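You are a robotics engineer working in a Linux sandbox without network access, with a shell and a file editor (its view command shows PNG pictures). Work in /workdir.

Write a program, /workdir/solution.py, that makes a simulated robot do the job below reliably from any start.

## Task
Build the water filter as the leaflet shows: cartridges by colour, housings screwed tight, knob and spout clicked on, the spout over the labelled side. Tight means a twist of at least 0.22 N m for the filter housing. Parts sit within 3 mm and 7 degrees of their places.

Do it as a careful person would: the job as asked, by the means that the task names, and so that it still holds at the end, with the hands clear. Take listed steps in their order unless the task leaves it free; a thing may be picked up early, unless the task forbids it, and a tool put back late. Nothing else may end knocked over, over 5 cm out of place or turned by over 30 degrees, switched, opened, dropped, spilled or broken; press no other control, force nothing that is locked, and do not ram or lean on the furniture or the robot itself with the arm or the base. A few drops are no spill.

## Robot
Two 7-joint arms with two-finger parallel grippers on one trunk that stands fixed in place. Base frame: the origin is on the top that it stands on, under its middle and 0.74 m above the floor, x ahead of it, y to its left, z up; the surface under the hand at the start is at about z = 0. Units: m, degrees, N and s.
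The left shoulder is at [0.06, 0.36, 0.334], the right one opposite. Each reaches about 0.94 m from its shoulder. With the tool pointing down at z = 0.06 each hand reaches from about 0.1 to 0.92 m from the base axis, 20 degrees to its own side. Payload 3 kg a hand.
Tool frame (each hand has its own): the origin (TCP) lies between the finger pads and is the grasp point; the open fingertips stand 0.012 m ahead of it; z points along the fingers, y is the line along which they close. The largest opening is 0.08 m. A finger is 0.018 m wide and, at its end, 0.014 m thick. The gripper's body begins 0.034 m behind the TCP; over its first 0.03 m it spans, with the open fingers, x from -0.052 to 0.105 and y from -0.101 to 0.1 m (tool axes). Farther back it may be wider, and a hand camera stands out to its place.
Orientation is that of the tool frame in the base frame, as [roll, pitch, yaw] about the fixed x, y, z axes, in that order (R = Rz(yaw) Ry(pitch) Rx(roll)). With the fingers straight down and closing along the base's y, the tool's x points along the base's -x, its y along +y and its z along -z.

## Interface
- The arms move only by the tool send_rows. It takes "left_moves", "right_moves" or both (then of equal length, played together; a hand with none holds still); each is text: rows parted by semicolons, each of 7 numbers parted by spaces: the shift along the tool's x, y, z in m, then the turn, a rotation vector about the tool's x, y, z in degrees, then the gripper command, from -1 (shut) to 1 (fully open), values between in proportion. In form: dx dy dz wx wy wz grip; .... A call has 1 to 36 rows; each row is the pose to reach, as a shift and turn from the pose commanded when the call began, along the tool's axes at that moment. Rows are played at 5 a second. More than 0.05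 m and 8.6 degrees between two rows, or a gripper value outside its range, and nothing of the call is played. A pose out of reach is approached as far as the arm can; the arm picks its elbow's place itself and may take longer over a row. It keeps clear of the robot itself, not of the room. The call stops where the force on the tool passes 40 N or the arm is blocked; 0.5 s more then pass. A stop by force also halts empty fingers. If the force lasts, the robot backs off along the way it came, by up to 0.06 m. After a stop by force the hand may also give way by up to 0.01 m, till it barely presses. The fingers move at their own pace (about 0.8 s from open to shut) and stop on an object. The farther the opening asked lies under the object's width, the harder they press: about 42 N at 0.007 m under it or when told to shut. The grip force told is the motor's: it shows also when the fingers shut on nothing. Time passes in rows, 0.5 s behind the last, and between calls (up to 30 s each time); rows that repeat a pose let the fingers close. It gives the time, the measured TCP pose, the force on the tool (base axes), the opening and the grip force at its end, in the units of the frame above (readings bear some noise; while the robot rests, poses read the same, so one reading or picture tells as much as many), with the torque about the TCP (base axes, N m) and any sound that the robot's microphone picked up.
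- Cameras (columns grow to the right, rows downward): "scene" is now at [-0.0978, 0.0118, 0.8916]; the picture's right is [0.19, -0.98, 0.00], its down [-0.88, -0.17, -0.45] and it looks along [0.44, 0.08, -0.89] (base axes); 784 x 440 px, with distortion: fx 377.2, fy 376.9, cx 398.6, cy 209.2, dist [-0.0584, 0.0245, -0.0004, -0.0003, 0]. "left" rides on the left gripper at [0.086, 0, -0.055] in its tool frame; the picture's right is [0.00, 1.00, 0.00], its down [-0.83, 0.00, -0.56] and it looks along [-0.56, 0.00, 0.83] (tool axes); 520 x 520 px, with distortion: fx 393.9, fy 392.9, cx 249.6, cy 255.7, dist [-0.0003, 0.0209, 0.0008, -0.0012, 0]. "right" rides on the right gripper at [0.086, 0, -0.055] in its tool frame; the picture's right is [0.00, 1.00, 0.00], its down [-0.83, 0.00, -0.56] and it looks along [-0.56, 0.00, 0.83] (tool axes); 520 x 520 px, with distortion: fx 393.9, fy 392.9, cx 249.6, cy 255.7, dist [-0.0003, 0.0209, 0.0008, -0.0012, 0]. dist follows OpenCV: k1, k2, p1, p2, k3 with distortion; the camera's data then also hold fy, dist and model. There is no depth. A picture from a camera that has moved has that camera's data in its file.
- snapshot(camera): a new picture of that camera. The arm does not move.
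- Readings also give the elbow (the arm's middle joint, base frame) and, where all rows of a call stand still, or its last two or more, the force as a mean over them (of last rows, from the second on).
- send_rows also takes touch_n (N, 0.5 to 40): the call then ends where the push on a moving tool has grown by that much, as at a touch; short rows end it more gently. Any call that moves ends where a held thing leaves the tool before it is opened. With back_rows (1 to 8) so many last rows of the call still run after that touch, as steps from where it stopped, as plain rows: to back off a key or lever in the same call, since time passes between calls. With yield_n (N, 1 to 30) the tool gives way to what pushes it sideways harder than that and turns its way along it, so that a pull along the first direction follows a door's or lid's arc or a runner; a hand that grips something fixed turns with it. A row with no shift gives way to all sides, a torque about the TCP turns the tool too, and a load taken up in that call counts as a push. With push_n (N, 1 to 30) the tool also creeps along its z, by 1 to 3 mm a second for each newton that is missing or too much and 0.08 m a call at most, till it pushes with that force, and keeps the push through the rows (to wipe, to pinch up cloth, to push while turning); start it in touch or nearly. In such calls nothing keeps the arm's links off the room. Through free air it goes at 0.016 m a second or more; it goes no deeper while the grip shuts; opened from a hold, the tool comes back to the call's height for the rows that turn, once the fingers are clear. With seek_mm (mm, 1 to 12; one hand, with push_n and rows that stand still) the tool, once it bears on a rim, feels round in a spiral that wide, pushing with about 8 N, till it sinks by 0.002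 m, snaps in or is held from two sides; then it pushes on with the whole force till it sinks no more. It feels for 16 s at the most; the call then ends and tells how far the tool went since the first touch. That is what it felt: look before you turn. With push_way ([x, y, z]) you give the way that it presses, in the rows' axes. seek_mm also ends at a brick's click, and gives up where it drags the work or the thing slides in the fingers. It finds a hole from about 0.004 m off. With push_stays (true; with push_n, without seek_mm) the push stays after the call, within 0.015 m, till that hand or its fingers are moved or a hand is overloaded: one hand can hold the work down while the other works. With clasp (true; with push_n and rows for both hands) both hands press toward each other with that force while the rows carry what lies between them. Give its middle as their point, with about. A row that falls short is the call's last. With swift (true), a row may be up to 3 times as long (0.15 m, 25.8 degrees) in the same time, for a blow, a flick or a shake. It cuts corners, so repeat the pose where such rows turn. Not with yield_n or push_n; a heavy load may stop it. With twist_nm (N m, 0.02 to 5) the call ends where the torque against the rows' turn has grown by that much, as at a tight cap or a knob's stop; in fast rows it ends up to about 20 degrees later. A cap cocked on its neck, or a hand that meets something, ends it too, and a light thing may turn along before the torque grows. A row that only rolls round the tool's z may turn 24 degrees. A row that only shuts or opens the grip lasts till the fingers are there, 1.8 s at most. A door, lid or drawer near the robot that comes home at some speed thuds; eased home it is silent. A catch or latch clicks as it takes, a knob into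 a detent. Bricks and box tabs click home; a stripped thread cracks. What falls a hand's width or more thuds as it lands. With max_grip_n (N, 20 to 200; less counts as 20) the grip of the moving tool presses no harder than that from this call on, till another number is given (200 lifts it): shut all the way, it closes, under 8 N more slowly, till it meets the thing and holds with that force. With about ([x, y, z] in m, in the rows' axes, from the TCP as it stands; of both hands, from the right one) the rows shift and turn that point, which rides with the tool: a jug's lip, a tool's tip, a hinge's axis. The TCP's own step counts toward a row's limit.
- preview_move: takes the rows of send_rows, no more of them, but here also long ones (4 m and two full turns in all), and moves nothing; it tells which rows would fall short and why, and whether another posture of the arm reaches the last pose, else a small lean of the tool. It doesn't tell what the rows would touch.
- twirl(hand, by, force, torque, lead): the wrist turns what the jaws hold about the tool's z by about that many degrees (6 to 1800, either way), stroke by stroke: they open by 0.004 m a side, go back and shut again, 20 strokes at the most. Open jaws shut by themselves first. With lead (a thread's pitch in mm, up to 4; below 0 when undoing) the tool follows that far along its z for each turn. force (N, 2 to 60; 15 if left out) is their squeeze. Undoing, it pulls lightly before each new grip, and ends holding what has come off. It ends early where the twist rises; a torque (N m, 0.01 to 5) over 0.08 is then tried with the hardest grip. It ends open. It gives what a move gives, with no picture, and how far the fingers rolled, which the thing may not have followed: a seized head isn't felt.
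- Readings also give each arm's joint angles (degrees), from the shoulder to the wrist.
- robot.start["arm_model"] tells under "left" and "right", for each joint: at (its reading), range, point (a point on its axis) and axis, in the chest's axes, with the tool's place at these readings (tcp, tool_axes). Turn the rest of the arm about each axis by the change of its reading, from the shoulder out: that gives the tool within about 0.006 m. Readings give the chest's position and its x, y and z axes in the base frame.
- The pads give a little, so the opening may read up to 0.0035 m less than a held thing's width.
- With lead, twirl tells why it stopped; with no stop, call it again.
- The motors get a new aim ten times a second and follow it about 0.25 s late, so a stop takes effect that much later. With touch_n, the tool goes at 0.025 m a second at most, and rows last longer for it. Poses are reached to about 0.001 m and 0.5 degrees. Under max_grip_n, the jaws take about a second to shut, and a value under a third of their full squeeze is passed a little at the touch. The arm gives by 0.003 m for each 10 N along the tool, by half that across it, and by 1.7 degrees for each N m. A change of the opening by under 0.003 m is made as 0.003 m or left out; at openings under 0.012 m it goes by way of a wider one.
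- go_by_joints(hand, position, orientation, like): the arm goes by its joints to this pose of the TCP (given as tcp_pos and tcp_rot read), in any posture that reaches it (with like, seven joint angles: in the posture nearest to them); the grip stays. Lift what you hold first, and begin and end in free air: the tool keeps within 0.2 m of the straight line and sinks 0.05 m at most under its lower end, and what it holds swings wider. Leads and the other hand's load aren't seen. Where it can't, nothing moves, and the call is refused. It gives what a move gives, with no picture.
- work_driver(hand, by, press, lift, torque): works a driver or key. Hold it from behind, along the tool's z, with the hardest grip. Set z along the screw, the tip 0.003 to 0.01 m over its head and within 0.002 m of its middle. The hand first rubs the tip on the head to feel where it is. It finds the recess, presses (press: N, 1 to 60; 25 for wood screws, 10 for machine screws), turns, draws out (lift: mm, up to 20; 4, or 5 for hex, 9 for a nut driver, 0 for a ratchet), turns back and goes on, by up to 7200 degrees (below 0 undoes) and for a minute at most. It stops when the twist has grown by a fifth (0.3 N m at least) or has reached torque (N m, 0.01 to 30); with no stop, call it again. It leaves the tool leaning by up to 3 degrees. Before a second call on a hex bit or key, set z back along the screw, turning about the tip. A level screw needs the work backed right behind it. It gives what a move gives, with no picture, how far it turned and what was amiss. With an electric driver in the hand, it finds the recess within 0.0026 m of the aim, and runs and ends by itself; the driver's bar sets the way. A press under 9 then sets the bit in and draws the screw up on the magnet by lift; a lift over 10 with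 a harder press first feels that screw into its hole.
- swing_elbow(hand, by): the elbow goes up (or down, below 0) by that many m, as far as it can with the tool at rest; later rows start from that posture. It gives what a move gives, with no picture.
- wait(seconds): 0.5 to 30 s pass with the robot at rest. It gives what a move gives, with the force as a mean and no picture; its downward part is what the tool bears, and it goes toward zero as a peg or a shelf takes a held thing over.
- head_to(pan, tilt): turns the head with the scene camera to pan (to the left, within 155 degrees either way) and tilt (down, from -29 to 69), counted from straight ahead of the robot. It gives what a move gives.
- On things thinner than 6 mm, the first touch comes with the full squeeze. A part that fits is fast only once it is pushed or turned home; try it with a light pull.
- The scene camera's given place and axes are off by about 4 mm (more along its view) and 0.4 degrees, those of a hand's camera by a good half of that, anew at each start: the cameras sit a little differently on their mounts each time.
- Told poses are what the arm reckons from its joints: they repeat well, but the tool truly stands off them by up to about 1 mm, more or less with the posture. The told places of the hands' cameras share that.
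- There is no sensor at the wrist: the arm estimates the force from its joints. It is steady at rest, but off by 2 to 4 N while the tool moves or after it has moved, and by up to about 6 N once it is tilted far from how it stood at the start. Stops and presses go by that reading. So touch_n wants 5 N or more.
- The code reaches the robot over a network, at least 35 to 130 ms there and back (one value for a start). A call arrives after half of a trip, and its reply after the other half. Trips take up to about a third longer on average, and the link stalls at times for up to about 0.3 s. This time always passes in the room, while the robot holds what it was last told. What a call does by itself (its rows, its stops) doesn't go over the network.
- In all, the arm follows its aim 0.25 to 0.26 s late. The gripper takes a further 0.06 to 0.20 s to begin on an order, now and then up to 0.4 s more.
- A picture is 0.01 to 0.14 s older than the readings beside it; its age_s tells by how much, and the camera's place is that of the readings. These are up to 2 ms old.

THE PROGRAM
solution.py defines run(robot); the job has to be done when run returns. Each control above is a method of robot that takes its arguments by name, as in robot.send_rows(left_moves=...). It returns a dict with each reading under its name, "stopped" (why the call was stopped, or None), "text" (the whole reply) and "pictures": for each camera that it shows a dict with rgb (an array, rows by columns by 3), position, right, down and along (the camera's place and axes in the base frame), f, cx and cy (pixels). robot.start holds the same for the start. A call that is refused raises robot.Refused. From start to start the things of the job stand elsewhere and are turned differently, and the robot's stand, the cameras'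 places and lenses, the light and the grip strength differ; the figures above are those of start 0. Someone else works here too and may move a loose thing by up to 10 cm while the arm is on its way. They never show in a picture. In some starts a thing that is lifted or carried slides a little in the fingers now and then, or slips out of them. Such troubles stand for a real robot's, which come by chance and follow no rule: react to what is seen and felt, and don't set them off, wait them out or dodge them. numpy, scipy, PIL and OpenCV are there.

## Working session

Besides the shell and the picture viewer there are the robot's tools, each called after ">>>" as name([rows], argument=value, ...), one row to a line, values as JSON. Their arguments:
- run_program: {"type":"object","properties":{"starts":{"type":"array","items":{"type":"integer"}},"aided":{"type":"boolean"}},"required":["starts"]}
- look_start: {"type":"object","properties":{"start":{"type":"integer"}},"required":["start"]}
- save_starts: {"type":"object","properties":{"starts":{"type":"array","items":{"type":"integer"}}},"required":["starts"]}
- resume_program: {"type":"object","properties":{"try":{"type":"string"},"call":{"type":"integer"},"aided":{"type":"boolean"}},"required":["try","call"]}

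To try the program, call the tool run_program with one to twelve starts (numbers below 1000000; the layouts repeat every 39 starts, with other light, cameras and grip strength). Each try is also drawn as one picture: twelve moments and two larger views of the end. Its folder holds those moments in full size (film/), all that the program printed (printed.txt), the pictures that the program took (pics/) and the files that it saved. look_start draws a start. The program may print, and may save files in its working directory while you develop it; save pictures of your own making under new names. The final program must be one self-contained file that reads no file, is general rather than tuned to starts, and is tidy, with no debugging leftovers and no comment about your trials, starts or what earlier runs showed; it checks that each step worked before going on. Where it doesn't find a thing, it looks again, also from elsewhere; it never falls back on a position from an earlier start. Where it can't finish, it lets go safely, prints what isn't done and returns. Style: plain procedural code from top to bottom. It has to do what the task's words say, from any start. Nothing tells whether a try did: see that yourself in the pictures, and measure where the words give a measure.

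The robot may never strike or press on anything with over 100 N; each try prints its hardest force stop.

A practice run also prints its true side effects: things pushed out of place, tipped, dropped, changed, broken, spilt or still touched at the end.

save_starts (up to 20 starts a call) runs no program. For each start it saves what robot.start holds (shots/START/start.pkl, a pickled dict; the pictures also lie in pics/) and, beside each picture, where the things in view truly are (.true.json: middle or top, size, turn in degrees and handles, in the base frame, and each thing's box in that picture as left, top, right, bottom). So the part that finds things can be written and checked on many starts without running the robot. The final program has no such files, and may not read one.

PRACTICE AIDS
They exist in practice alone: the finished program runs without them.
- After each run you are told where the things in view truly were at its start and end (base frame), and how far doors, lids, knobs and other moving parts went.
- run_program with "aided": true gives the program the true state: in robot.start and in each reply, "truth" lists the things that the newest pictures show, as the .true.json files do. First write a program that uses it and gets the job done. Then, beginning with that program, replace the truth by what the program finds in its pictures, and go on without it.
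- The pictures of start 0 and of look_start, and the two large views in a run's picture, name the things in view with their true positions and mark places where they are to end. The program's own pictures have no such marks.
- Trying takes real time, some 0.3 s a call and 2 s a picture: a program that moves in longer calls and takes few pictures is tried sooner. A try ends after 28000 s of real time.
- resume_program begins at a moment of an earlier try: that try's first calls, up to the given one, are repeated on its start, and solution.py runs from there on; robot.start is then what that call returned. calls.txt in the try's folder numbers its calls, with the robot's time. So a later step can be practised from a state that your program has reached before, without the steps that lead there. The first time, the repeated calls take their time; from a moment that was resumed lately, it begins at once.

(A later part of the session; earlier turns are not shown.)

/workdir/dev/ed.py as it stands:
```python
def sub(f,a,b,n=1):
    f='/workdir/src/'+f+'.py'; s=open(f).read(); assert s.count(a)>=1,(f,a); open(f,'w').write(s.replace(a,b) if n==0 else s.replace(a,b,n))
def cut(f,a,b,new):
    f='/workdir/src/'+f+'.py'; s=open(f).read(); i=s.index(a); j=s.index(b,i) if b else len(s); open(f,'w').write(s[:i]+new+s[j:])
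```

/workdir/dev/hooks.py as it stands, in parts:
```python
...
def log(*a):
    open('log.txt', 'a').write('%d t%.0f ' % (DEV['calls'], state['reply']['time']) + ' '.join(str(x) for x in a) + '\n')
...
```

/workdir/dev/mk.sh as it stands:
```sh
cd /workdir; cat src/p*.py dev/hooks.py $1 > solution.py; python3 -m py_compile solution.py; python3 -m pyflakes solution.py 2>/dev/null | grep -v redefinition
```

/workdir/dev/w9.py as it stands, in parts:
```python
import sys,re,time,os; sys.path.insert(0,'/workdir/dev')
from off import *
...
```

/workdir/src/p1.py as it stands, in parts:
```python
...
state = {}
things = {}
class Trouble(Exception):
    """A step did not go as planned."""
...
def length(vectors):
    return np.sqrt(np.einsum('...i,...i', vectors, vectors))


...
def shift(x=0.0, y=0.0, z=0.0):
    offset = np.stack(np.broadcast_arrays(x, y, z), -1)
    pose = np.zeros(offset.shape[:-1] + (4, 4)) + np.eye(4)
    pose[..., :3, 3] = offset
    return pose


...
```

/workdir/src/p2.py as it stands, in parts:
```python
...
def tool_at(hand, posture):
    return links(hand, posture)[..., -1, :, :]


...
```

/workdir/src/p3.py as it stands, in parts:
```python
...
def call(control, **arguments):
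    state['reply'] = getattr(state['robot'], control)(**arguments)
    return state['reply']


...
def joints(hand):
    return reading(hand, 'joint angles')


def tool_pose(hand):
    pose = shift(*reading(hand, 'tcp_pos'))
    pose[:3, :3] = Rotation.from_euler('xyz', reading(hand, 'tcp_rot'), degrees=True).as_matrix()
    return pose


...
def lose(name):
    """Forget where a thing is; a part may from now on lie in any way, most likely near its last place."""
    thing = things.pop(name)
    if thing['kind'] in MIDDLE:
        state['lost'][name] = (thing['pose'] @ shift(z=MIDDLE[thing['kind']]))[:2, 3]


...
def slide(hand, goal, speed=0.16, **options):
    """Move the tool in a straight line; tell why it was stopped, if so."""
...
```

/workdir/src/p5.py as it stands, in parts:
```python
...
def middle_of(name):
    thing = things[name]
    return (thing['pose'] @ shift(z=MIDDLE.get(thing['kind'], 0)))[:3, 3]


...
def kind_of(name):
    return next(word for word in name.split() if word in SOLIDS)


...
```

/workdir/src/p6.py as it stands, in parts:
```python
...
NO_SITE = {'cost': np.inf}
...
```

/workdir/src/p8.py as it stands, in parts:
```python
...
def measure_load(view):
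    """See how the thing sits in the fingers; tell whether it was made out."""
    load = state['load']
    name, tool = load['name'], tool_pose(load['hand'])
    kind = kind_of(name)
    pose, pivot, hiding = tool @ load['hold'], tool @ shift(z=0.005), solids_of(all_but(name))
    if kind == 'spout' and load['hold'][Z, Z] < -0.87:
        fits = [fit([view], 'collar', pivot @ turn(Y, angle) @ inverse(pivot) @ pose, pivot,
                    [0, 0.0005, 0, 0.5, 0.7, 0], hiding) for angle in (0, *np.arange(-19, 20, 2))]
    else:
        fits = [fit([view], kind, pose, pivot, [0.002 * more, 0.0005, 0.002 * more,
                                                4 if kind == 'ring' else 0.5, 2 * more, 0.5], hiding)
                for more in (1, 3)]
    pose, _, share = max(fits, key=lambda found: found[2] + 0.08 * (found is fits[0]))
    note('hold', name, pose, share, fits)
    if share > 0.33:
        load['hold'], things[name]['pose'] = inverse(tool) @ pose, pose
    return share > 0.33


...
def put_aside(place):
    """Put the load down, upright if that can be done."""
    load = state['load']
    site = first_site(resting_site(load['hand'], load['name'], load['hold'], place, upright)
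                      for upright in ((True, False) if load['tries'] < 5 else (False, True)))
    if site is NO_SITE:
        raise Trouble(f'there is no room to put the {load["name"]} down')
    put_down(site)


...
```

View /workdir/view/a.png

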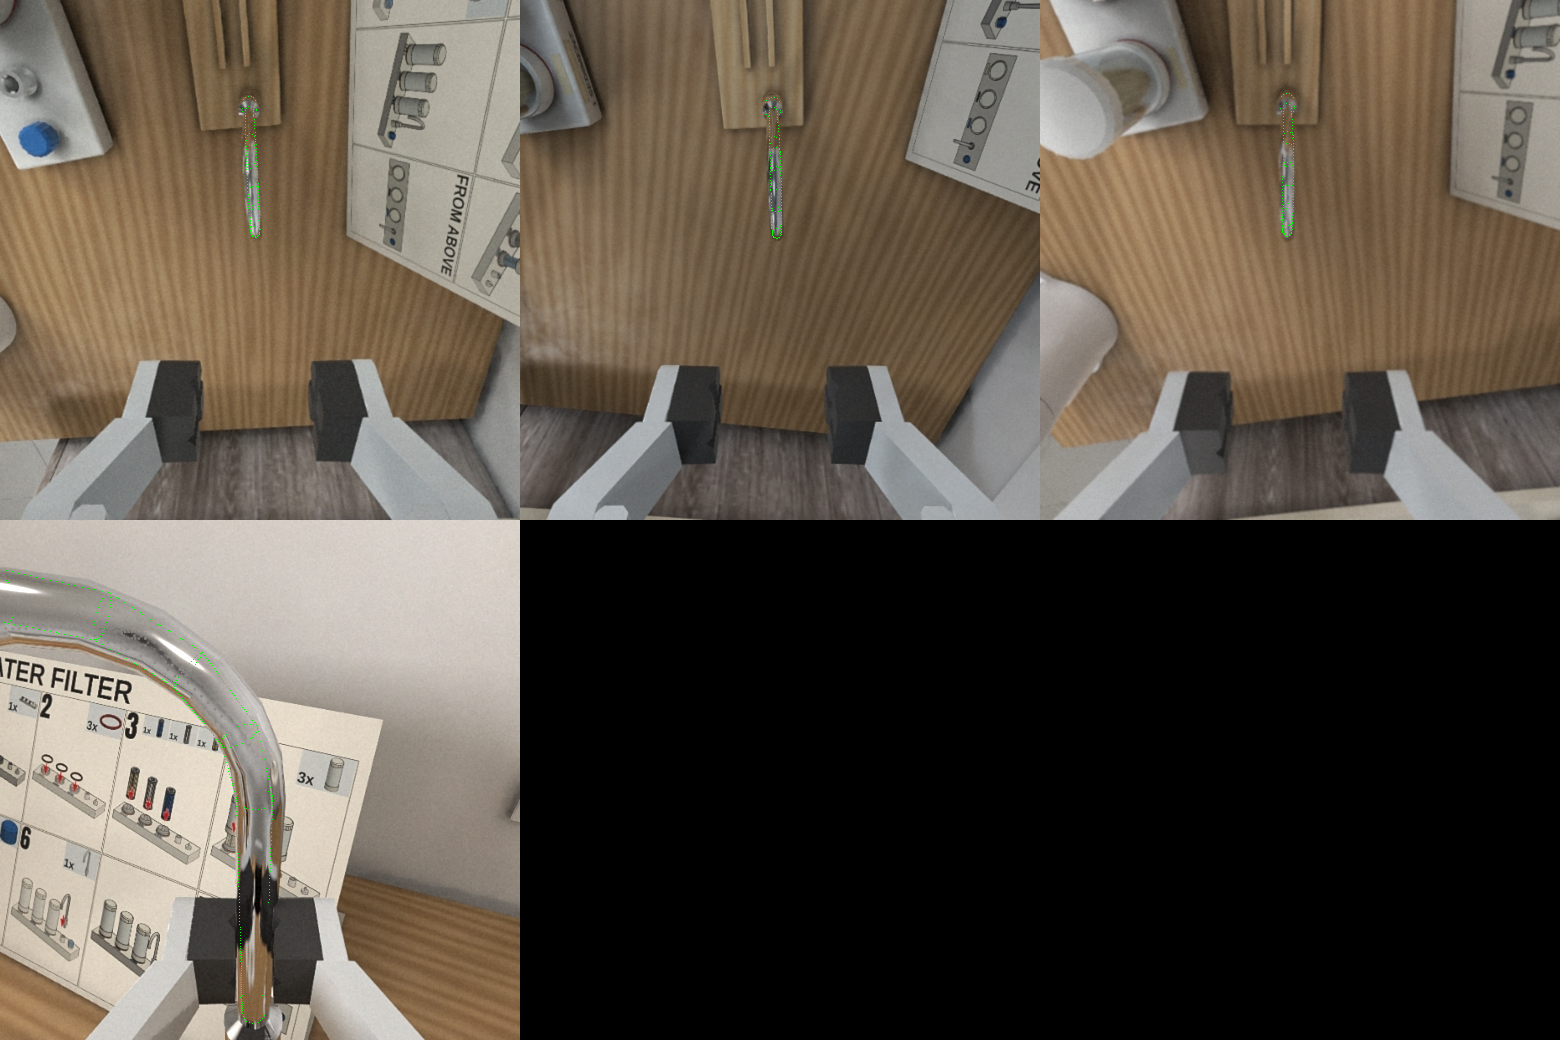

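```bash
cd /workdir && cat > dev/e19.py <<'EOF'
import sys; sys.path.insert(0,'/workdir/dev')
from ed import *
sub('p8',"""    if kind == 'spout' and load['hold'][Z, Z] < -0.87:
        fits =""","""    if kind == 'spout' and load['hold'][Z, Z] > -0.87:
        return True
    if kind == 'spout':
        fits =""")
sub('p8',"""            if site is NO_SITE:
                put_aside(place)
""","""            if site is NO_SITE:
                load['tries'] = max(load['tries'], 3)
                put_aside(place)
""")
EOF
python3 dev/e19.py; cat > dev/x3.py <<'EOF'

# ---- stress: drop loads at random moments; no screwing
DROP = {'n': {}, 'left': None}
_play, _swing, _pick, _screw = play, swing, pick, screw
CHANCE = {'ring': 0.45, 'cartridge': 0.45, 'housing': 0.3, 'knob': 0.8, 'spout': 0.9}
def drop(hand, way):
    """open the fingers while moving by `way` (base frame) a row"""
    load = state['load']; t = tool_pose(hand); v = way @ t[:3, :3]
    g = min(1, (load['gap'] + 0.016) / 0.04 - 1)
    rows = ';'.join(' '.join('%.4f' % x for x in (*(v * k), 0, 0, 0, g)) for k in (1, 2, 3, 3))
    call('send_rows', **{hand + '_moves': rows}); call('wait', seconds=1)
    log('DROPPED', load['name'], middle_of(load['name']).round(3)); DROP['left'] = None
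    things[load['name']]['pose'] = tool_pose(hand) @ load['hold']
    state['load'] = None; lose(load['name']); state['grip'][hand] = -1
    call('send_rows', **{hand + '_moves': '0 0 0 0 0 0 -1'})
    raise Trouble('test drop of ' + load['name'])
def pick(site):
    R = DROP.setdefault('R', np.random.default_rng(int(state['robot'].start['pictures']['scene']['f'] * 1e4)))
    name = site['name']; DROP['left'] = None
    if DROP['n'].get(name, 0) < 1 + (kind_of(name) in ('knob', 'spout')) and R.random() < CHANCE[kind_of(name)] / (1 + DROP['n'].get(name, 0)):
        DROP['left'] = (R.choice(['lift', 'swing', 'swing', 'down', 'down']), R.random())
    _pick(site)
def due(hand, when):
    load = state['load']
    if load and load['hand'] == hand and DROP['left'] and DROP['left'][0] == when:
        DROP['n'][load['name']] = DROP['n'].get(load['name'], 0) + 1; part = DROP['left'][1]; DROP['left'] = None
        return part + 1e-9
_rise, _come_down = rise, come_down
def rise(hand):
    part = due(hand, 'lift')
    if part:
        slide(hand, shift(z=part * max(state['ceiling'][hand] - tool_pose(hand)[Z, 3] - 0.03, 0)) @ tool_pose(hand), 0.1); drop(hand, np.array([0, 0, 0.01]))
    _rise(hand)
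def swing(hand, posture):
    part = due(hand, 'swing')
    if part:
        a = joints(hand); q = a + (posture - a) * (0.1 + 0.8 * part)
        if abs(q - a).max() > 3: _swing(hand, q)
        w = tool_at(hand, q + (posture - a) * 0.02)[:3, 3] - tool_at(hand, q)[:3, 3]; w[Z] = max(w[Z], 0)
        drop(hand, w / (length(w) + 1e-9) * 0.008)
    _swing(hand, posture)
def come_down(hand, goal, height, tip=np.zeros(3)):
    part = due(hand, 'down')
    if part:
        _come_down(hand, goal, height + part * max(tool_pose(hand)[Z, 3] - goal[Z, 3] - height, 0), tip); drop(hand, np.zeros(3))
    _come_down(hand, goal, height, tip)
def screw(name): pass
_survey = survey
EOF
sh dev/mk.sh dev/x3.py
```

```text
(no output)
```

>>> run_program(starts=[67,68,69,70,71,72,73,74,75,76,77,79], aided=true)

```text
start 67: the program ran to its end; ended at 1227 s after 659 calls; force stops 1, the hardest at 40 N; side effects: none; picture: runs/027_start67/film.png
truly, at the start (base frame, m): filter base middle [0.228, 0.086, 0.032], turned 51.0 degrees; sealing ring middle [0.485, 0.209, 0.023], turned -95.0 degrees; sediment cartridge middle [0.3, 0.366, 0.056], turned -27.0 degrees; sealing ring middle [0.477, 0.123, 0.023], turned -95.0 degrees; carbon cartridge middle [0.444, 0.398, 0.056], turned -155.0 degrees; sealing ring middle [0.47, 0.036, 0.023], turned -95.0 degrees; mineral cartridge middle [0.346, 0.294, 0.056], turned -69.0 degrees; filter housing middle [0.277, -0.218, 0.065], turned 141.0 degrees; filter housing middle [0.414, -0.308, 0.028], turned 92.0 degrees; filter housing middle [0.538, -0.205, 0.028], turned 139.0 degrees; valve knob middle [0.451, 0.33, 0.01], turned 146.0 degrees; filter spout middle [0.472, -0.063, 0.095], turned -5.0 degrees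; filter leaflet middle [0.659, 0.121, 0.133], turned -88.0 degrees; ribbed parts board middle [0.475, 0.1, 0.016], turned -95.0 degrees
truly, at the end (base frame, m): filter base middle [0.226, 0.086, 0.032], turned 51.0 degrees; sealing ring middle [0.141, -0.019, 0.04], turned -155.0 degrees; sediment cartridge middle [0.14, -0.018, 0.093], turned -66.0 degrees; sealing ring middle [0.249, 0.113, 0.04], turned 138.0 degrees; carbon cartridge middle [0.195, 0.047, 0.093], turned 76.0 degrees; sealing ring middle [0.195, 0.047, 0.04], turned 3.0 degrees; mineral cartridge middle [0.249, 0.114, 0.093], turned 52.0 degrees; filter housing middle [0.141, -0.018, 0.116], turned 132.0 degrees; filter housing middle [0.195, 0.048, 0.116], turned -42.0 degrees; filter housing middle [0.248, 0.114, 0.116], turned -95.0 degrees; valve knob middle [0.429, 0.282, 0.01], turned 146.0 degrees; filter spout middle [0.472, -0.063, 0.095], turned -4.0 degrees; lid middle [0.69, -0.69, 0.283], turned -90.0 degrees
Trouble: test drop of ring 3
Trouble: the blue cartridge left the fingers
Trouble: test drop of blue cartridge
Trouble: the housing 1 is not where it was
Trouble: test drop of knob
Trouble: the hand fell short of its goal
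Trouble: the hand fell short of its goal
Trouble: test drop of knob
Trouble: the hand met something on its way
Trouble: the hand fell short of its goal
Trouble: the hand fell short of its goal
Not done: knob, spout
calls 659 time 1227.2 cpu 295

start 68: the program did not end by itself; ended at 632 s after 327 calls; force stops 0; side effects: none; picture: runs/027_start68/film.png
truly, at the start (base frame, m): filter base middle [0.155, 0.03, 0.032], turned -78.0 degrees; sealing ring middle [0.41, 0.245, 0.023], turned -89.0 degrees; sediment cartridge middle [0.233, 0.318, 0.056], turned -81.0 degrees; sealing ring middle [0.411, 0.159, 0.023], turned -89.0 degrees; carbon cartridge middle [0.247, 0.496, 0.056], turned -66.0 degrees; sealing ring middle [0.413, 0.072, 0.023], turned -89.0 degrees; mineral cartridge middle [0.308, 0.267, 0.056], turned 24.0 degrees; filter housing middle [0.32, -0.195, 0.028], turned -131.0 degrees; filter housing middle [0.43, -0.388, 0.028], turned 104.0 degrees; filter housing middle [0.505, -0.231, 0.028], turned -125.0 degrees; valve knob middle [0.36, 0.41, 0.01], turned -157.0 degrees; filter spout middle [0.424, -0.026, 0.095], turned 1.0 degrees; filter leaflet middle [0.602, 0.086, 0.133], turned -87.0 degrees; ribbed parts board middle [0.412, 0.136, 0.016], turned -89.0 degrees
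truly, at the end (base frame, m): filter base middle [0.155, 0.029, 0.032], turned -78.0 degrees; sealing ring middle [0.126, 0.161, 0.04], turned -18.0 degrees; sediment cartridge middle [0.126, 0.162, 0.093], turned -97.0 degrees; sealing ring middle [0.162, -0.004, 0.04], turned 22.0 degrees; carbon cartridge middle [-0.106, 1.147, 0.018], turned 121.0 degrees; sealing ring middle [0.145, 0.078, 0.04], turned -91.0 degrees; mineral cartridge middle [0.308, 0.267, 0.056], turned 24.0 degrees; filter housing middle [0.32, -0.195, 0.028], turned -131.0 degrees; filter housing middle [0.43, -0.388, 0.028], turned 104.0 degrees; filter housing middle [0.505, -0.231, 0.028], turned -125.0 degrees; valve knob middle [0.432, 0.302, 0.01], turned 100.0 degrees; filter spout middle [0.424, -0.026, 0.095], turned 1.0 degrees; lid middle [0.64, -0.69, 0.283], turned -90.0 degrees; milk pan middle [0.39, -0.71, 0.189], turned -170.0 degrees; rice canister middle [0.64, -0.69, 0.208], turned -90.0 degrees
Trouble: the ring 1 left the fingers
Trouble: the ring 3 left the fingers
Trouble: test drop of ring 3
Trouble: test drop of beige cartridge
Trouble: the black cartridge left the fingers
Trouble: the part is not to be seen
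Trouble: the part is not to be seen

start 69: the program ran to its end; ended at 645 s after 344 calls; force stops 0; side effects: none; picture: runs/027_start69/film.png
truly, at the start (base frame, m): filter base middle [0.33, 0.067, 0.032], turned -91.0 degrees; sealing ring middle [0.485, 0.221, 0.023], turned -94.0 degrees; sediment cartridge middle [0.294, 0.413, 0.056], turned 96.0 degrees; sealing ring middle [0.479, 0.134, 0.023], turned -94.0 degrees; carbon cartridge middle [0.419, 0.493, 0.056], turned 12.0 degrees; sealing ring middle [0.474, 0.047, 0.023], turned -94.0 degrees; mineral cartridge middle [0.181, 0.227, 0.056], turned -109.0 degrees; filter housing middle [0.396, -0.199, 0.028], turned -119.0 degrees; filter housing middle [0.334, -0.34, 0.028], turned 167.0 degrees; filter housing middle [0.535, -0.215, 0.028], turned -132.0 degrees; valve knob middle [0.43, 0.334, 0.01], turned -124.0 degrees; filter spout middle [0.477, -0.052, 0.095], turned -4.0 degrees; filter leaflet middle [0.659, 0.083, 0.133], turned -87.0 degrees; ribbed parts board middle [0.478, 0.111, 0.016], turned -94.0 degrees
truly, at the end (base frame, m): filter base middle [0.33, 0.067, 0.032], turned -91.0 degrees; sealing ring middle [0.328, 0.032, 0.04], turned -114.0 degrees; sediment cartridge middle [0.332, 0.203, 0.093], turned 123.0 degrees; sealing ring middle [0.332, 0.117, 0.04], turned -132.0 degrees; carbon cartridge middle [0.163, 0.32, 0.018], turned 179.0 degrees; sealing ring middle [0.331, 0.202, 0.04], turned -156.0 degrees; mineral cartridge middle [0.181, 0.227, 0.056], turned -109.0 degrees; filter housing middle [0.396, -0.199, 0.028], turned -119.0 degrees; filter housing middle [0.334, -0.34, 0.028], turned 167.0 degrees; filter housing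 middle [0.535, -0.215, 0.028], turned -132.0 degrees; valve knob middle [0.432, 0.338, 0.01], turned -121.0 degrees; filter spout middle [0.477, -0.051, 0.095], turned -4.0 degrees; lid middle [0.69, -0.69, 0.283], turned -90.0 degrees
Trouble: test drop of ring 2
Trouble: test drop of ring 3
Trouble: test drop of beige cartridge
Trouble: test drop of black cartridge
Trouble: no hand can take the part
Trouble: no hand can take the part
Trouble: no hand can take the part
Trouble: no hand can take the part
Trouble: no hand can take the part
Trouble: no hand can take the part
Not done: cartridge on neck 2, cartridge on neck 3, tight housing on neck 1, tight housing on neck 2, tight housing on neck 3, knob, spout
calls 344 time 645.3 cpu 209

start 70: the program ran to its end; ended at 307 s after 151 calls; force stops 0; side effects: none; picture: runs/027_start70/film.png
truly, at the start (base frame, m): filter base middle [0.235, 0.017, 0.032], turned 105.0 degrees; sealing ring middle [0.442, 0.209, 0.023], turned -97.0 degrees; sediment cartridge middle [0.309, 0.34, 0.056], turned -51.0 degrees; sealing ring middle [0.431, 0.122, 0.023], turned -97.0 degrees; carbon cartridge middle [0.279, 0.439, 0.056], turned -122.0 degrees; sealing ring middle [0.421, 0.036, 0.023], turned -97.0 degrees; mineral cartridge middle [0.289, 0.256, 0.056], turned 171.0 degrees; filter housing middle [0.182, -0.24, 0.028], turned -21.0 degrees; filter housing middle [0.339, -0.389, 0.028], turned 81.0 degrees; filter housing middle [0.576, -0.286, 0.028], turned -139.0 degrees; valve knob middle [0.415, 0.329, 0.01], turned 150.0 degrees; filter spout middle [0.419, -0.062, 0.095], turned -7.0 degrees; filter leaflet middle [0.669, 0.117, 0.133], turned -89.0 degrees; ribbed parts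 board middle [0.429, 0.1, 0.016], turned -97.0 degrees
truly, at the end (base frame, m): filter base middle [0.235, 0.017, 0.032], turned 105.0 degrees; sealing ring middle [0.27, -0.114, 0.04], turned 171.0 degrees; sediment cartridge middle [0.309, 0.34, 0.056], turned -51.0 degrees; sealing ring middle [0.248, -0.032, 0.04], turned -97.0 degrees; carbon cartridge middle [0.279, 0.439, 0.056], turned -122.0 degrees; sealing ring middle [0.362, -0.075, 0.003], turned 2.0 degrees; mineral cartridge middle [0.289, 0.256, 0.056], turned 171.0 degrees; filter housing middle [0.182, -0.24, 0.028], turned -21.0 degrees; filter housing middle [0.339, -0.389, 0.028], turned 81.0 degrees; filter housing middle [0.576, -0.286, 0.028], turned -139.0 degrees; valve knob middle [0.415, 0.329, 0.01], turned 150.0 degrees; filter spout middle [0.419, -0.062, 0.095], turned -7.0 degrees; lid middle [0.69, -0.69, 0.283], turned -90.0 degrees
Trouble: test drop of ring 1
Trouble: test drop of ring 3
Trouble: no hand can take the part
Trouble: no hand can take the part
Trouble: no hand can take the part
Trouble: no hand can take the part
Trouble: no hand can take the part
Trouble: no hand can take the part
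Trouble: no hand can take the part
Not done: ring on neck 3, cartridge on neck 1, cartridge on neck 2, cartridge on neck 3, tight housing on neck 1, tight housing on neck 2, tight housing on neck 3, knob, spout
calls 151 time 306.7 cpu 95

start 71: the program did not end by itself; ended at 588 s after 355 calls; force stops 0; side effects: none; picture: runs/027_start71/film.png
truly, at the start (base frame, m): filter base middle [0.296, -0.01, 0.032], turned -89.0 degrees; sealing ring middle [0.476, 0.167, 0.023], turned -103.0 degrees; sediment cartridge middle [0.428, 0.263, 0.056], turned -66.0 degrees; sealing ring middle [0.457, 0.082, 0.023], turned -103.0 degrees; carbon cartridge middle [0.516, 0.368, 0.056], turned -77.0 degrees; sealing ring middle [0.438, -0.003, 0.023], turned -103.0 degrees; mineral cartridge middle [0.307, 0.248, 0.056], turned -150.0 degrees; filter housing middle [0.202, -0.313, 0.028], turned -100.0 degrees; filter housing middle [0.37, -0.365, 0.028], turned 71.0 degrees; filter housing middle [0.543, -0.35, 0.028], turned 32.0 degrees; valve knob middle [0.402, 0.349, 0.01], turned -167.0 degrees; filter spout middle [0.426, -0.101, 0.095], turned -13.0 degrees; filter leaflet middle [0.661, -0.004, 0.133], turned -92.0 degrees; ribbed parts board middle [0.452, 0.059, 0.016], turned -103.0 degrees
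truly, at the end (base frame, m): filter base middle [0.296, -0.009, 0.032], turned -88.0 degrees; sealing ring middle [0.294, 0.041, 0.04], turned -104.0 degrees; sediment cartridge middle [0.291, 0.125, 0.093], turned -64.0 degrees; sealing ring middle [0.297, -0.044, 0.04], turned -117.0 degrees; carbon cartridge middle [0.294, 0.041, 0.093], turned -165.0 degrees; sealing ring middle [0.292, 0.126, 0.04], turned 119.0 degrees; mineral cartridge middle [0.297, -0.044, 0.093], turned -178.0 degrees; filter housing middle [0.202, -0.313, 0.028], turned -100.0 degrees; filter housing middle [0.292, 0.126, 0.116], turned -133.0 degrees; filter housing middle [0.294, 0.041, 0.116], turned -134.0 degrees; valve knob middle [0.402, 0.349, 0.01], turned -167.0 degrees; filter spout middle [0.426, -0.101, 0.095], turned -13.0 degrees; milk pan middle [0.44, -0.81, 0.189], turned -170.0 degrees; lid middle [0.69, -0.79, 0.283], turned -90.0 degrees
Trouble: test drop of ring 1
Trouble: test drop of black cartridge
Trouble: test drop of housing 3

start 72: the program ran to its end; ended at 765 s after 395 calls; force stops 0; side effects: none; picture: runs/027_start72/film.png
truly, at the start (base frame, m): filter base middle [0.239, 0.078, 0.032], turned 44.0 degrees; sealing ring middle [0.505, 0.239, 0.023], turned -90.0 degrees; sediment cartridge middle [0.289, 0.398, 0.056], turned -141.0 degrees; sealing ring middle [0.506, 0.152, 0.023], turned -90.0 degrees; carbon cartridge middle [0.407, 0.383, 0.056], turned -121.0 degrees; sealing ring middle [0.506, 0.065, 0.023], turned -90.0 degrees; mineral cartridge middle [0.3, 0.299, 0.056], turned -49.0 degrees; filter housing middle [0.268, -0.165, 0.028], turned -178.0 degrees; filter housing middle [0.343,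 -0.251, 0.028], turned -10.0 degrees; filter housing middle [0.499, -0.226, 0.028], turned -170.0 degrees; valve knob middle [0.47, 0.315, 0.01], turned -124.0 degrees; filter spout middle [0.517, -0.033, 0.095], turned 0.0 degrees; filter leaflet middle [0.669, 0.043, 0.133], turned -90.0 degrees; ribbed parts board middle [0.506, 0.129, 0.016], turned -90.0 degrees
truly, at the end (base frame, m): filter base middle [0.238, 0.078, 0.032], turned 44.0 degrees; sealing ring middle [0.201, 0.043, 0.04], turned -145.0 degrees; sediment cartridge middle [0.141, -0.016, 0.093], turned 143.0 degrees; sealing ring middle [0.263, 0.103, 0.04], turned -134.0 degrees; carbon cartridge middle [0.202, 0.043, 0.093], turned -66.0 degrees; sealing ring middle [0.141, -0.016, 0.04], turned -121.0 degrees; mineral cartridge middle [0.286, -0.046, 0.019], turned 125.0 degrees; filter housing middle [0.271, -0.165, 0.028], turned -177.0 degrees; filter housing middle [0.343, -0.251, 0.028], turned -10.0 degrees; filter housing middle [0.499, -0.226, 0.028], turned -170.0 degrees; valve knob middle [0.47, 0.315, 0.01], turned -124.0 degrees; filter spout middle [0.517, -0.033, 0.095], turned 0.0 degrees; lid middle [0.69, -0.69, 0.283], turned -90.0 degrees
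Trouble: test drop of ring 1
Trouble: the ring 2 left the fingers
Trouble: test drop of ring 3
Trouble: test drop of black cartridge
Trouble: the blue cartridge left the fingers
Trouble: test drop of blue cartridge
Trouble: no hand can take the part
Trouble: no hand can take the part
Trouble: no hand can take the part
Trouble: no hand can take the part
Trouble: no hand can take the part
Not done: cartridge on neck 3, tight housing on neck 1, tight housing on neck 2, tight housing on neck 3, knob, spout
calls 395 time 764.6 cpu 283

start 73: the program did not end by itself; ended at 675 s after 377 calls; force stops 1, the hardest at 40 N; side effects: none; picture: runs/027_start73/film.png
truly, at the start (base frame, m): filter base middle [0.262, -0.033, 0.032], turned -69.0 degrees; sealing ring middle [0.481, 0.137, 0.023], turned -86.0 degrees; sediment cartridge middle [0.397, 0.228, 0.056], turned 146.0 degrees; sealing ring middle [0.487, 0.05, 0.023], turned -86.0 degrees; carbon cartridge middle [0.479, 0.304, 0.056], turned -45.0 degrees; sealing ring middle [0.493, -0.037, 0.023], turned -86.0 degrees; mineral cartridge middle [0.202, 0.196, 0.056], turned 158.0 degrees; filter housing middle [0.306, -0.286, 0.028], turned 10.0 degrees; filter housing middle [0.314, -0.43, 0.028], turned 49.0 degrees; filter housing middle [0.516, -0.345, 0.028], turned -75.0 degrees; valve knob middle [0.47, 0.215, 0.01], turned 161.0 degrees; filter spout middle [0.51, -0.134, 0.095], turned 4.0 degrees; filter leaflet middle [0.665, -0.041, 0.133], turned -92.0 degrees; ribbed parts board middle [0.489, 0.027, 0.016], turned -86.0 degrees
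truly, at the end (base frame, m): filter base middle [0.261, -0.033, 0.032], turned -68.0 degrees; sealing ring middle [0.274, -0.065, 0.04], turned -151.0 degrees; sediment cartridge middle [0.211, 0.093, 0.093], turned -162.0 degrees; sealing ring middle [0.211, 0.093, 0.04], turned -171.0 degrees; carbon cartridge middle [0.243, 0.013, 0.093], turned -99.0 degrees; sealing ring middle [0.242, 0.013, 0.04], turned -77.0 degrees; mineral cartridge middle [0.19, 0.237, 0.019], turned -158.0 degrees; filter housing middle [0.306, -0.286, 0.028], turned 10.0 degrees; filter housing middle [0.314, -0.43, 0.028], turned 49.0 degrees; filter housing middle [0.516, -0.345, 0.028], turned -75.0 degrees; valve knob middle [0.47, 0.215, 0.01], turned 161.0 degrees; filter spout middle [0.51, -0.134, 0.095], turned 4.0 degrees; milk pan middle [0.44, -0.81, 0.189], turned -170.0 degrees; lid middle [0.69, -0.79, 0.283], turned -90.0 degrees
Trouble: test drop of ring 1
Trouble: the ring 1 does not lie in its seat
Trouble: test drop of ring 2
Trouble: the ring 2 has turned in the fingers
Trouble: the hand met something on its way
Trouble: test drop of ring 3
Trouble: test drop of blue cartridge

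start 74: the program ran to its end; ended at 1164 s after 596 calls; force stops 0; side effects: none; picture: runs/027_start74/film.png
truly, at the start (base frame, m): filter base middle [0.327, -0.048, 0.032], turned -86.0 degrees; sealing ring middle [0.497, 0.071, 0.023], turned -89.0 degrees; sediment cartridge middle [0.241, 0.21, 0.056], turned 150.0 degrees; sealing ring middle [0.498, -0.016, 0.023], turned -89.0 degrees; carbon cartridge middle [0.237, 0.304, 0.056], turned 46.0 degrees; sealing ring middle [0.499, -0.103, 0.023], turned -89.0 degrees; mineral cartridge middle [0.339, 0.236, 0.056], turned -115.0 degrees; filter housing middle [0.355, -0.279, 0.028], turned 97.0 degrees; filter housing middle [0.34, -0.461, 0.028], turned -77.0 degrees; filter housing middle [0.459, -0.288, 0.028], turned -9.0 degrees; valve knob middle [0.34, 0.306, 0.01], turned -13.0 degrees; filter spout middle [0.511, -0.201, 0.095], turned 1.0 degrees; filter leaflet middle [0.666, 0.064, 0.133], turned -92.0 degrees; ribbed parts board middle [0.499, -0.039, 0.016], turned -89.0 degrees
truly, at the end (base frame, m): filter base middle [0.326, -0.049, 0.032], turned -86.0 degrees; sealing ring middle [0.316, 0.086, 0.04], turned -69.0 degrees; sediment cartridge middle [0.315, 0.085, 0.093], turned 139.0 degrees; sealing ring middle [0.329, -0.083, 0.04], turned -172.0 degrees; carbon cartridge middle [0.323, 0.001, 0.093], turned -25.0 degrees; sealing ring middle [0.323, 0.0, 0.04], turned -127.0 degrees; mineral cartridge middle [0.329, -0.084, 0.093], turned 34.0 degrees; filter housing middle [0.322, 0.001, 0.116], turned 72.0 degrees; filter housing middle [0.316, 0.086, 0.116], turned -131.0 degrees; filter housing middle [0.329, -0.084, 0.116], turned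 -34.0 degrees; filter spout middle [0.511, -0.201, 0.095], turned 1.0 degrees
Trouble: test drop of ring 3
Trouble: test drop of ring 1
Trouble: test drop of blue cartridge
Trouble: test drop of housing 2
Trouble: test drop of knob
Trouble: no hand can take the part
Trouble: no hand can take the part
Trouble: no hand can take the part
Trouble: no hand can take the part
Trouble: no hand can take the part
Trouble: no hand can take the part
Not done: knob, spout
calls 596 time 1164.2 cpu 306

start 75: the program ran to its end; ended at 495 s after 277 calls; force stops 0; side effects: none; picture: runs/027_start75/film.png
truly, at the start (base frame, m): filter base middle [0.138, 0.009, 0.032], turned 79.0 degrees; sealing ring middle [0.396, 0.163, 0.023], turned -94.0 degrees; sediment cartridge middle [0.251, 0.354, 0.056], turned 67.0 degrees; sealing ring middle [0.391, 0.077, 0.023], turned -94.0 degrees; carbon cartridge middle [0.314, 0.573, 0.056], turned 44.0 degrees; sealing ring middle [0.385, -0.01, 0.023], turned -94.0 degrees; mineral cartridge middle [0.281, 0.18, 0.056], turned 30.0 degrees; filter housing middle [0.287, -0.196, 0.065], turned -107.0 degrees; filter housing middle [0.304, -0.375, 0.028], turned 27.0 degrees; filter housing middle [0.488, -0.225, 0.028], turned 31.0 degrees; valve knob middle [0.32, 0.281, 0.01], turned -55.0 degrees; filter spout middle [0.388, -0.109, 0.095], turned -4.0 degrees; filter leaflet middle [0.611, 0.186, 0.133], turned -93.0 degrees; ribbed parts board middle [0.389, 0.054, 0.016], turned -94.0 degrees
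truly, at the end (base frame, m): filter base middle [0.137, 0.01, 0.032], turned 79.0 degrees; sealing ring middle [0.126, -0.039, 0.04], turned -85.0 degrees; sediment cartridge middle [0.111, -0.123, 0.093], turned 145.0 degrees; sealing ring middle [0.11, -0.122, 0.04], turned -177.0 degrees; carbon cartridge middle [0.41, 0.538, 0.019], turned 90.0 degrees; sealing ring middle [0.144, 0.044, 0.04], turned -144.0 degrees; mineral cartridge middle [0.281, 0.18, 0.056], turned 30.0 degrees; filter housing middle [0.287, -0.196, 0.065], turned -107.0 degrees; filter housing middle [0.304, -0.375, 0.028], turned 27.0 degrees; filter housing middle [0.488, -0.225, 0.028], turned 31.0 degrees; valve knob middle [0.32, 0.281, 0.01], turned -55.0 degrees; filter spout middle [0.389, -0.109, 0.095], turned -4.0 degrees; lid middle [0.64, -0.69, 0.283], turned -90.0 degrees
Trouble: test drop of ring 3
Trouble: test drop of black cartridge
Trouble: the black cartridge is not where it was
Trouble: the black cartridge is not where it was
Trouble: the black cartridge is not where it was
Trouble: the black cartridge is not where it was
Trouble: the black cartridge is not where it was
Trouble: the black cartridge is not where it was
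Not done: cartridge on neck 2, cartridge on neck 3, tight housing on neck 1, tight housing on neck 2, tight housing on neck 3, knob, spout
calls 277 time 494.8 cpu 121

start 76: the program ran to its end; ended at 920 s after 443 calls; force stops 0; side effects: wf housing1 on the floor; picture: runs/027_start76/film.png
truly, at the start (base frame, m): filter base middle [0.23, -0.008, 0.032], turned -81.0 degrees; sealing ring middle [0.388, 0.114, 0.023], turned -94.0 degrees; sediment cartridge middle [0.378, 0.303, 0.056], turned -179.0 degrees; sealing ring middle [0.382, 0.027, 0.023], turned -94.0 degrees; carbon cartridge middle [0.386, 0.365, 0.056], turned 168.0 degrees; sealing ring middle [0.377, -0.059, 0.023], turned -94.0 degrees; mineral cartridge middle [0.246, 0.219, 0.056], turned -84.0 degrees; filter housing middle [0.233, -0.277, 0.065], turned -117.0 degrees; filter housing middle [0.317, -0.433, 0.028], turned 105.0 degrees; filter housing middle [0.491, -0.253, 0.028], turned 28.0 degrees; valve knob middle [0.429, 0.227, 0.01], turned -80.0 degrees; filter spout middle [0.381, -0.158, 0.095], turned -4.0 degrees; filter leaflet middle [0.592, 0.041, 0.133], turned -85.0 degrees; ribbed parts board middle [0.381, 0.005, 0.016], turned -94.0 degrees
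truly, at the end (base frame, m): filter base middle [0.23, -0.008, 0.032], turned -81.0 degrees; sealing ring middle [0.208, 0.125, 0.04], turned -92.0 degrees; sediment cartridge middle [0.208, 0.126, 0.093], turned -169.0 degrees; sealing ring middle [0.221, 0.042, 0.04], turned -73.0 degrees; carbon cartridge middle [0.222, 0.041, 0.093], turned 131.0 degrees; sealing ring middle [0.235, -0.041, 0.04], turned -102.0 degrees; mineral cartridge middle [0.235, -0.042, 0.093], turned -44.0 degrees; filter housing middle [0.234, -0.276, 0.065], turned -114.0 degrees; filter housing middle [0.208, 0.125, 0.116], turned -7.0 degrees; valve knob middle [0.429, 0.227, 0.01], turned -80.0 degrees; filter spout middle [0.381, -0.158, 0.095], turned -4.0 degrees
Trouble: test drop of ring 1
Trouble: the housing 3 left the fingers
Trouble: test drop of housing 2
Trouble: no hand can take the part
Trouble: no hand can take the part
Trouble: no hand can take the part
Trouble: no hand can take the part
Trouble: no hand can take the part
Trouble: no hand can take the part
Not done: tight housing on neck 2, tight housing on neck 3, knob, spout
calls 443 time 920.3 cpu 490

start 77: the program did not end by itself; ended at 302 s after 180 calls; force stops 0; side effects: none; picture: runs/027_start77/film.png
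truly, at the start (base frame, m): filter base middle [0.226, -0.067, 0.032], turned -87.0 degrees; sealing ring middle [0.494, 0.057, 0.023], turned -87.0 degrees; sediment cartridge middle [0.46, 0.198, 0.056], turned 0.0 degrees; sealing ring middle [0.498, -0.03, 0.023], turned -87.0 degrees; carbon cartridge middle [0.274, 0.294, 0.056], turned 177.0 degrees; sealing ring middle [0.503, -0.117, 0.023], turned -87.0 degrees; mineral cartridge middle [0.345, 0.107, 0.056], turned 149.0 degrees; filter housing middle [0.383, -0.377, 0.065], turned -99.0 degrees; filter housing middle [0.279, -0.379, 0.028], turned -75.0 degrees; filter housing middle [0.464, -0.265, 0.028], turned -174.0 degrees; valve knob middle [0.565, 0.165, 0.01], turned 78.0 degrees; filter spout middle [0.518, -0.214, 0.095], turned 3.0 degrees; filter leaflet middle [0.669, -0.12, 0.133], turned -89.0 degrees; ribbed parts board middle [0.5, -0.053, 0.016], turned -87.0 degrees
truly, at the end (base frame, m): filter base middle [0.226, -0.067, 0.032], turned -87.0 degrees; sealing ring middle [0.223, -0.018, 0.04], turned -113.0 degrees; sediment cartridge middle [0.372, 0.246, 0.019], turned 61.0 degrees; sealing ring middle [0.229, -0.102, 0.04], turned -117.0 degrees; carbon cartridge middle [0.274, 0.294, 0.056], turned 177.0 degrees; sealing ring middle [0.219, 0.068, 0.04], turned -7.0 degrees; mineral cartridge middle [0.345, 0.107, 0.056], turned 149.0 degrees; filter housing middle [0.383, -0.377, 0.065], turned -99.0 degrees; filter housing middle [0.279, -0.379, 0.028], turned -75.0 degrees; filter housing middle [0.464, -0.265, 0.028], turned -174.0 degrees; valve knob middle [0.565, 0.165, 0.01], turned 78.0 degrees; filter spout middle [0.518, -0.214, 0.095], turned 3.0 degrees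; milk pan middle [0.44, -0.86, 0.189], turned -170.0 degrees
Trouble: test drop of ring 1
Trouble: test drop of beige cartridge

start 79: the program did not end by itself; ended at 321 s after 183 calls; force stops 0; side effects: none; picture: runs/027_start79/film.png
truly, at the start (base frame, m): filter base middle [0.259, 0.166, 0.032], turned 60.0 degrees; sealing ring middle [0.479, 0.281, 0.023], turned -96.0 degrees; sediment cartridge middle [0.263, 0.5, 0.056], turned -56.0 degrees; sealing ring middle [0.469, 0.194, 0.023], turned -96.0 degrees; carbon cartridge middle [0.383, 0.573, 0.056], turned -84.0 degrees; sealing ring middle [0.46, 0.108, 0.023], turned -96.0 degrees; mineral cartridge middle [0.285, 0.42, 0.056], turned 175.0 degrees; filter housing middle [0.195, -0.162, 0.028], turned 27.0 degrees; filter housing middle [0.325, -0.353, 0.028], turned 88.0 degrees; filter housing middle [0.454, -0.152, 0.028], turned 96.0 degrees; valve knob middle [0.408, 0.452, 0.01], turned 0.0 degrees; filter spout middle [0.459, 0.009, 0.095], turned -6.0 degrees; filter leaflet middle [0.659, 0.163, 0.133], turned -94.0 degrees; ribbed parts board middle [0.467, 0.171, 0.016], turned -96.0 degrees
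truly, at the end (base frame, m): filter base middle [0.258, 0.167, 0.032], turned 60.0 degrees; sealing ring middle [0.19, 0.05, 0.04], turned 169.0 degrees; sediment cartridge middle [0.191, 0.05, 0.093], turned -116.0 degrees; sealing ring middle [0.233, 0.123, 0.046], turned 145.0 degrees; carbon cartridge middle [0.363, 0.121, 0.019], turned -163.0 degrees; sealing ring middle [0.276, 0.196, 0.04], turned -67.0 degrees; mineral cartridge middle [0.285, 0.42, 0.056], turned 175.0 degrees; filter housing middle [0.195, -0.162, 0.028], turned 27.0 degrees; filter housing middle [0.325, -0.353, 0.028], turned 88.0 degrees; filter housing middle [0.454, -0.152, 0.028], turned 96.0 degrees; valve knob middle [0.408, 0.452, 0.01], turned 0.0 degrees; filter spout middle [0.46, 0.009, 0.095], turned -6.0 degrees; milk pan middle [0.44, -0.66, 0.189], turned -170.0 degrees; lid middle [0.69, -0.64, 0.283], turned -90.0 degrees; rice canister middle [0.69, -0.64, 0.208], turned -90.0 degrees
Trouble: test drop of ring 1
Trouble: test drop of black cartridge
```

```bash
cd /workdir; for s in 68 71 73 77 79; do echo == $s; tail -3 runs/027_start$s/log.txt | cut -c1-160; tail -3 runs/027_start$s/calls.txt | cut -c1-160; tail -3 runs/027_start$s/printed.txt; ls -lt --time-style=full-iso runs/027_start$s | head -5 | awk '{print $7,$9}' | tr '\n' ' '; echo; done
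```

```text
== 68
327 t631 fit black cartridge | 0.04 err[735.1 -1662.6 38.0] yaw 0.0/121.0 tilt 0.0/89 | 0.05 err[735.5 -1662.0 38.0] yaw -0.0/121.0 tilt 1.4/89
327 t631 fit black cartridge | 0.04 err[735.1 -1662.6 38.0] yaw 0.0/121.0 tilt 0.0/89
327 t631 find black cartridge 0.18
325 628.8 s snapshot
326 631.4 s go_by_joints
327 631.9 s snapshot
Trouble: the black cartridge left the fingers
Trouble: the part is not to be seen
Trouble: the part is not to be seen
  02:07:33.949158198 film 02:06:53.557160012 log.txt 02:06:06.083383518 c0327.pkl 02:06:06.029162147 pics 
== 71
355 t588 fit housing 3 | 0.30 err[21.8 -24.5 -50.1] yaw -77.2/-133.0 tilt 48.6/0 | 0.35 err[20.7 -23.9 -50.7] yaw -80.4/-133.0 tilt 50.5/0
355 t588 fit housing 3 | 0.35 err[21.6 -31.8 -50.1] yaw 102.0/-133.0 tilt 131.4/0 | 0.36 err[21.3 -22.7 -52.6] yaw 100.6/-133.0 tilt 124.7/0
355 t588 fit housing 3 | 0.30 err[21.8 -24.5 -50.1] yaw -77.2/-133.0 tilt 48.6/0 | 0.35 err[21.6 -31.8 -50.1] yaw 102.0/-133.0 tilt 131.4/0
353 585.3 s snapshot
354 588.0 s go_by_joints
355 588.3 s snapshot
Trouble: test drop of ring 1
Trouble: test drop of black cartridge
Trouble: test drop of housing 3
  02:04:47.721165664 film 02:02:01.170761743 log.txt 02:00:06.982610439 c0355.pkl 02:00:06.925311758 pics 
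== 73
377 t675 fit blue cartridge | 0.57 err[0.9 0.5 -0.5] yaw 111.5/-158.0 tilt 90.0/90 | 0.62 err[0.6 0.9 -2.6] yaw 112.2/-158.0 tilt 90.5/90
377 t675 fit blue cartridge | 0.57 err[0.9 0.5 -0.5] yaw 111.5/-158.0 tilt 90.0/90
377 t675 find blue cartridge 0.92
375 672.3 s snapshot
376 675.1 s go_by_joints
377 675.3 s snapshot
Trouble: the hand met something on its way
Trouble: test drop of ring 3
Trouble: test drop of blue cartridge
  02:04:18.681166968 film 02:02:05.817172935 log.txt 02:01:04.765175676 c0377.pkl 02:01:04.686629358 pics 
== 77
180 t302 fit beige cartridge | 0.75 err[-0.7 0.2 -0.5] yaw 151.3/61.0 tilt 90.0/90
180 t302 find beige cartridge 0.86
180 t302 find beige cartridge 0.83
178 299.2 s snapshot
179 302.0 s go_by_joints
180 302.2 s snapshot
Trouble: test drop of ring 1
Trouble: test drop of beige cartridge
  01:54:30.041193403 film 01:53:41.157195598 log.txt 01:52:22.793372882 c0180.pkl 01:52:22.708946230 pics 
== 79
183 t321 find black cartridge 0.84
183 t321 fit black cartridge | 0.77 err[-0.9 -0.4 -0.5] yaw 107.1/-163.0 tilt 90.0/90 | 0.86 err[-0.9 -0.6 -2.5] yaw 107.1/-163.0 tilt 90.1/90
183 t321 fit black cartridge | 0.77 err[-0.9 -0.4 -0.5] yaw 107.1/-163.0 tilt 90.0/90
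181 317.9 s snapshot
182 320.7 s go_by_joints
183 321.0 s snapshot
Trouble: test drop of ring 1
Trouble: test drop of black cartridge
  01:54:04.357194556 film 01:53:30.216896627 log.txt 01:53:05.778051248 c0183.pkl 01:53:05.645441112 pics 
```

```bash
cd /workdir && ls runs/027_start77 | grep -v pkl; for s in 67 69 70 72 74 75 76; do echo $s $(ls -l --time-style=full-iso runs/027_start$s/log.txt runs/027_start$s/film.png $(ls runs/027_start$s/c*.pkl | head -1) | awk '{print $7}' | cut -c1-8); done; nproc; free -m
```

```text
calls.txt
film
film.png
log.txt
pics
printed.txt
solution.py
67 01:42:32 00:00:00 02:19:19
69 01:43:31 00:00:00 02:04:25
70 01:42:34 00:00:00 01:52:15
72 01:43:00 00:00:00 02:09:14
74 01:43:02 00:00:00 02:17:08
75 01:43:00 00:00:00 01:57:45
76 01:42:33 00:00:00 02:14:47
2
               total        used        free      shared  buff/cache   available
Mem:            3984         328        3702          13         155        3655
Swap:              0           0           0
```

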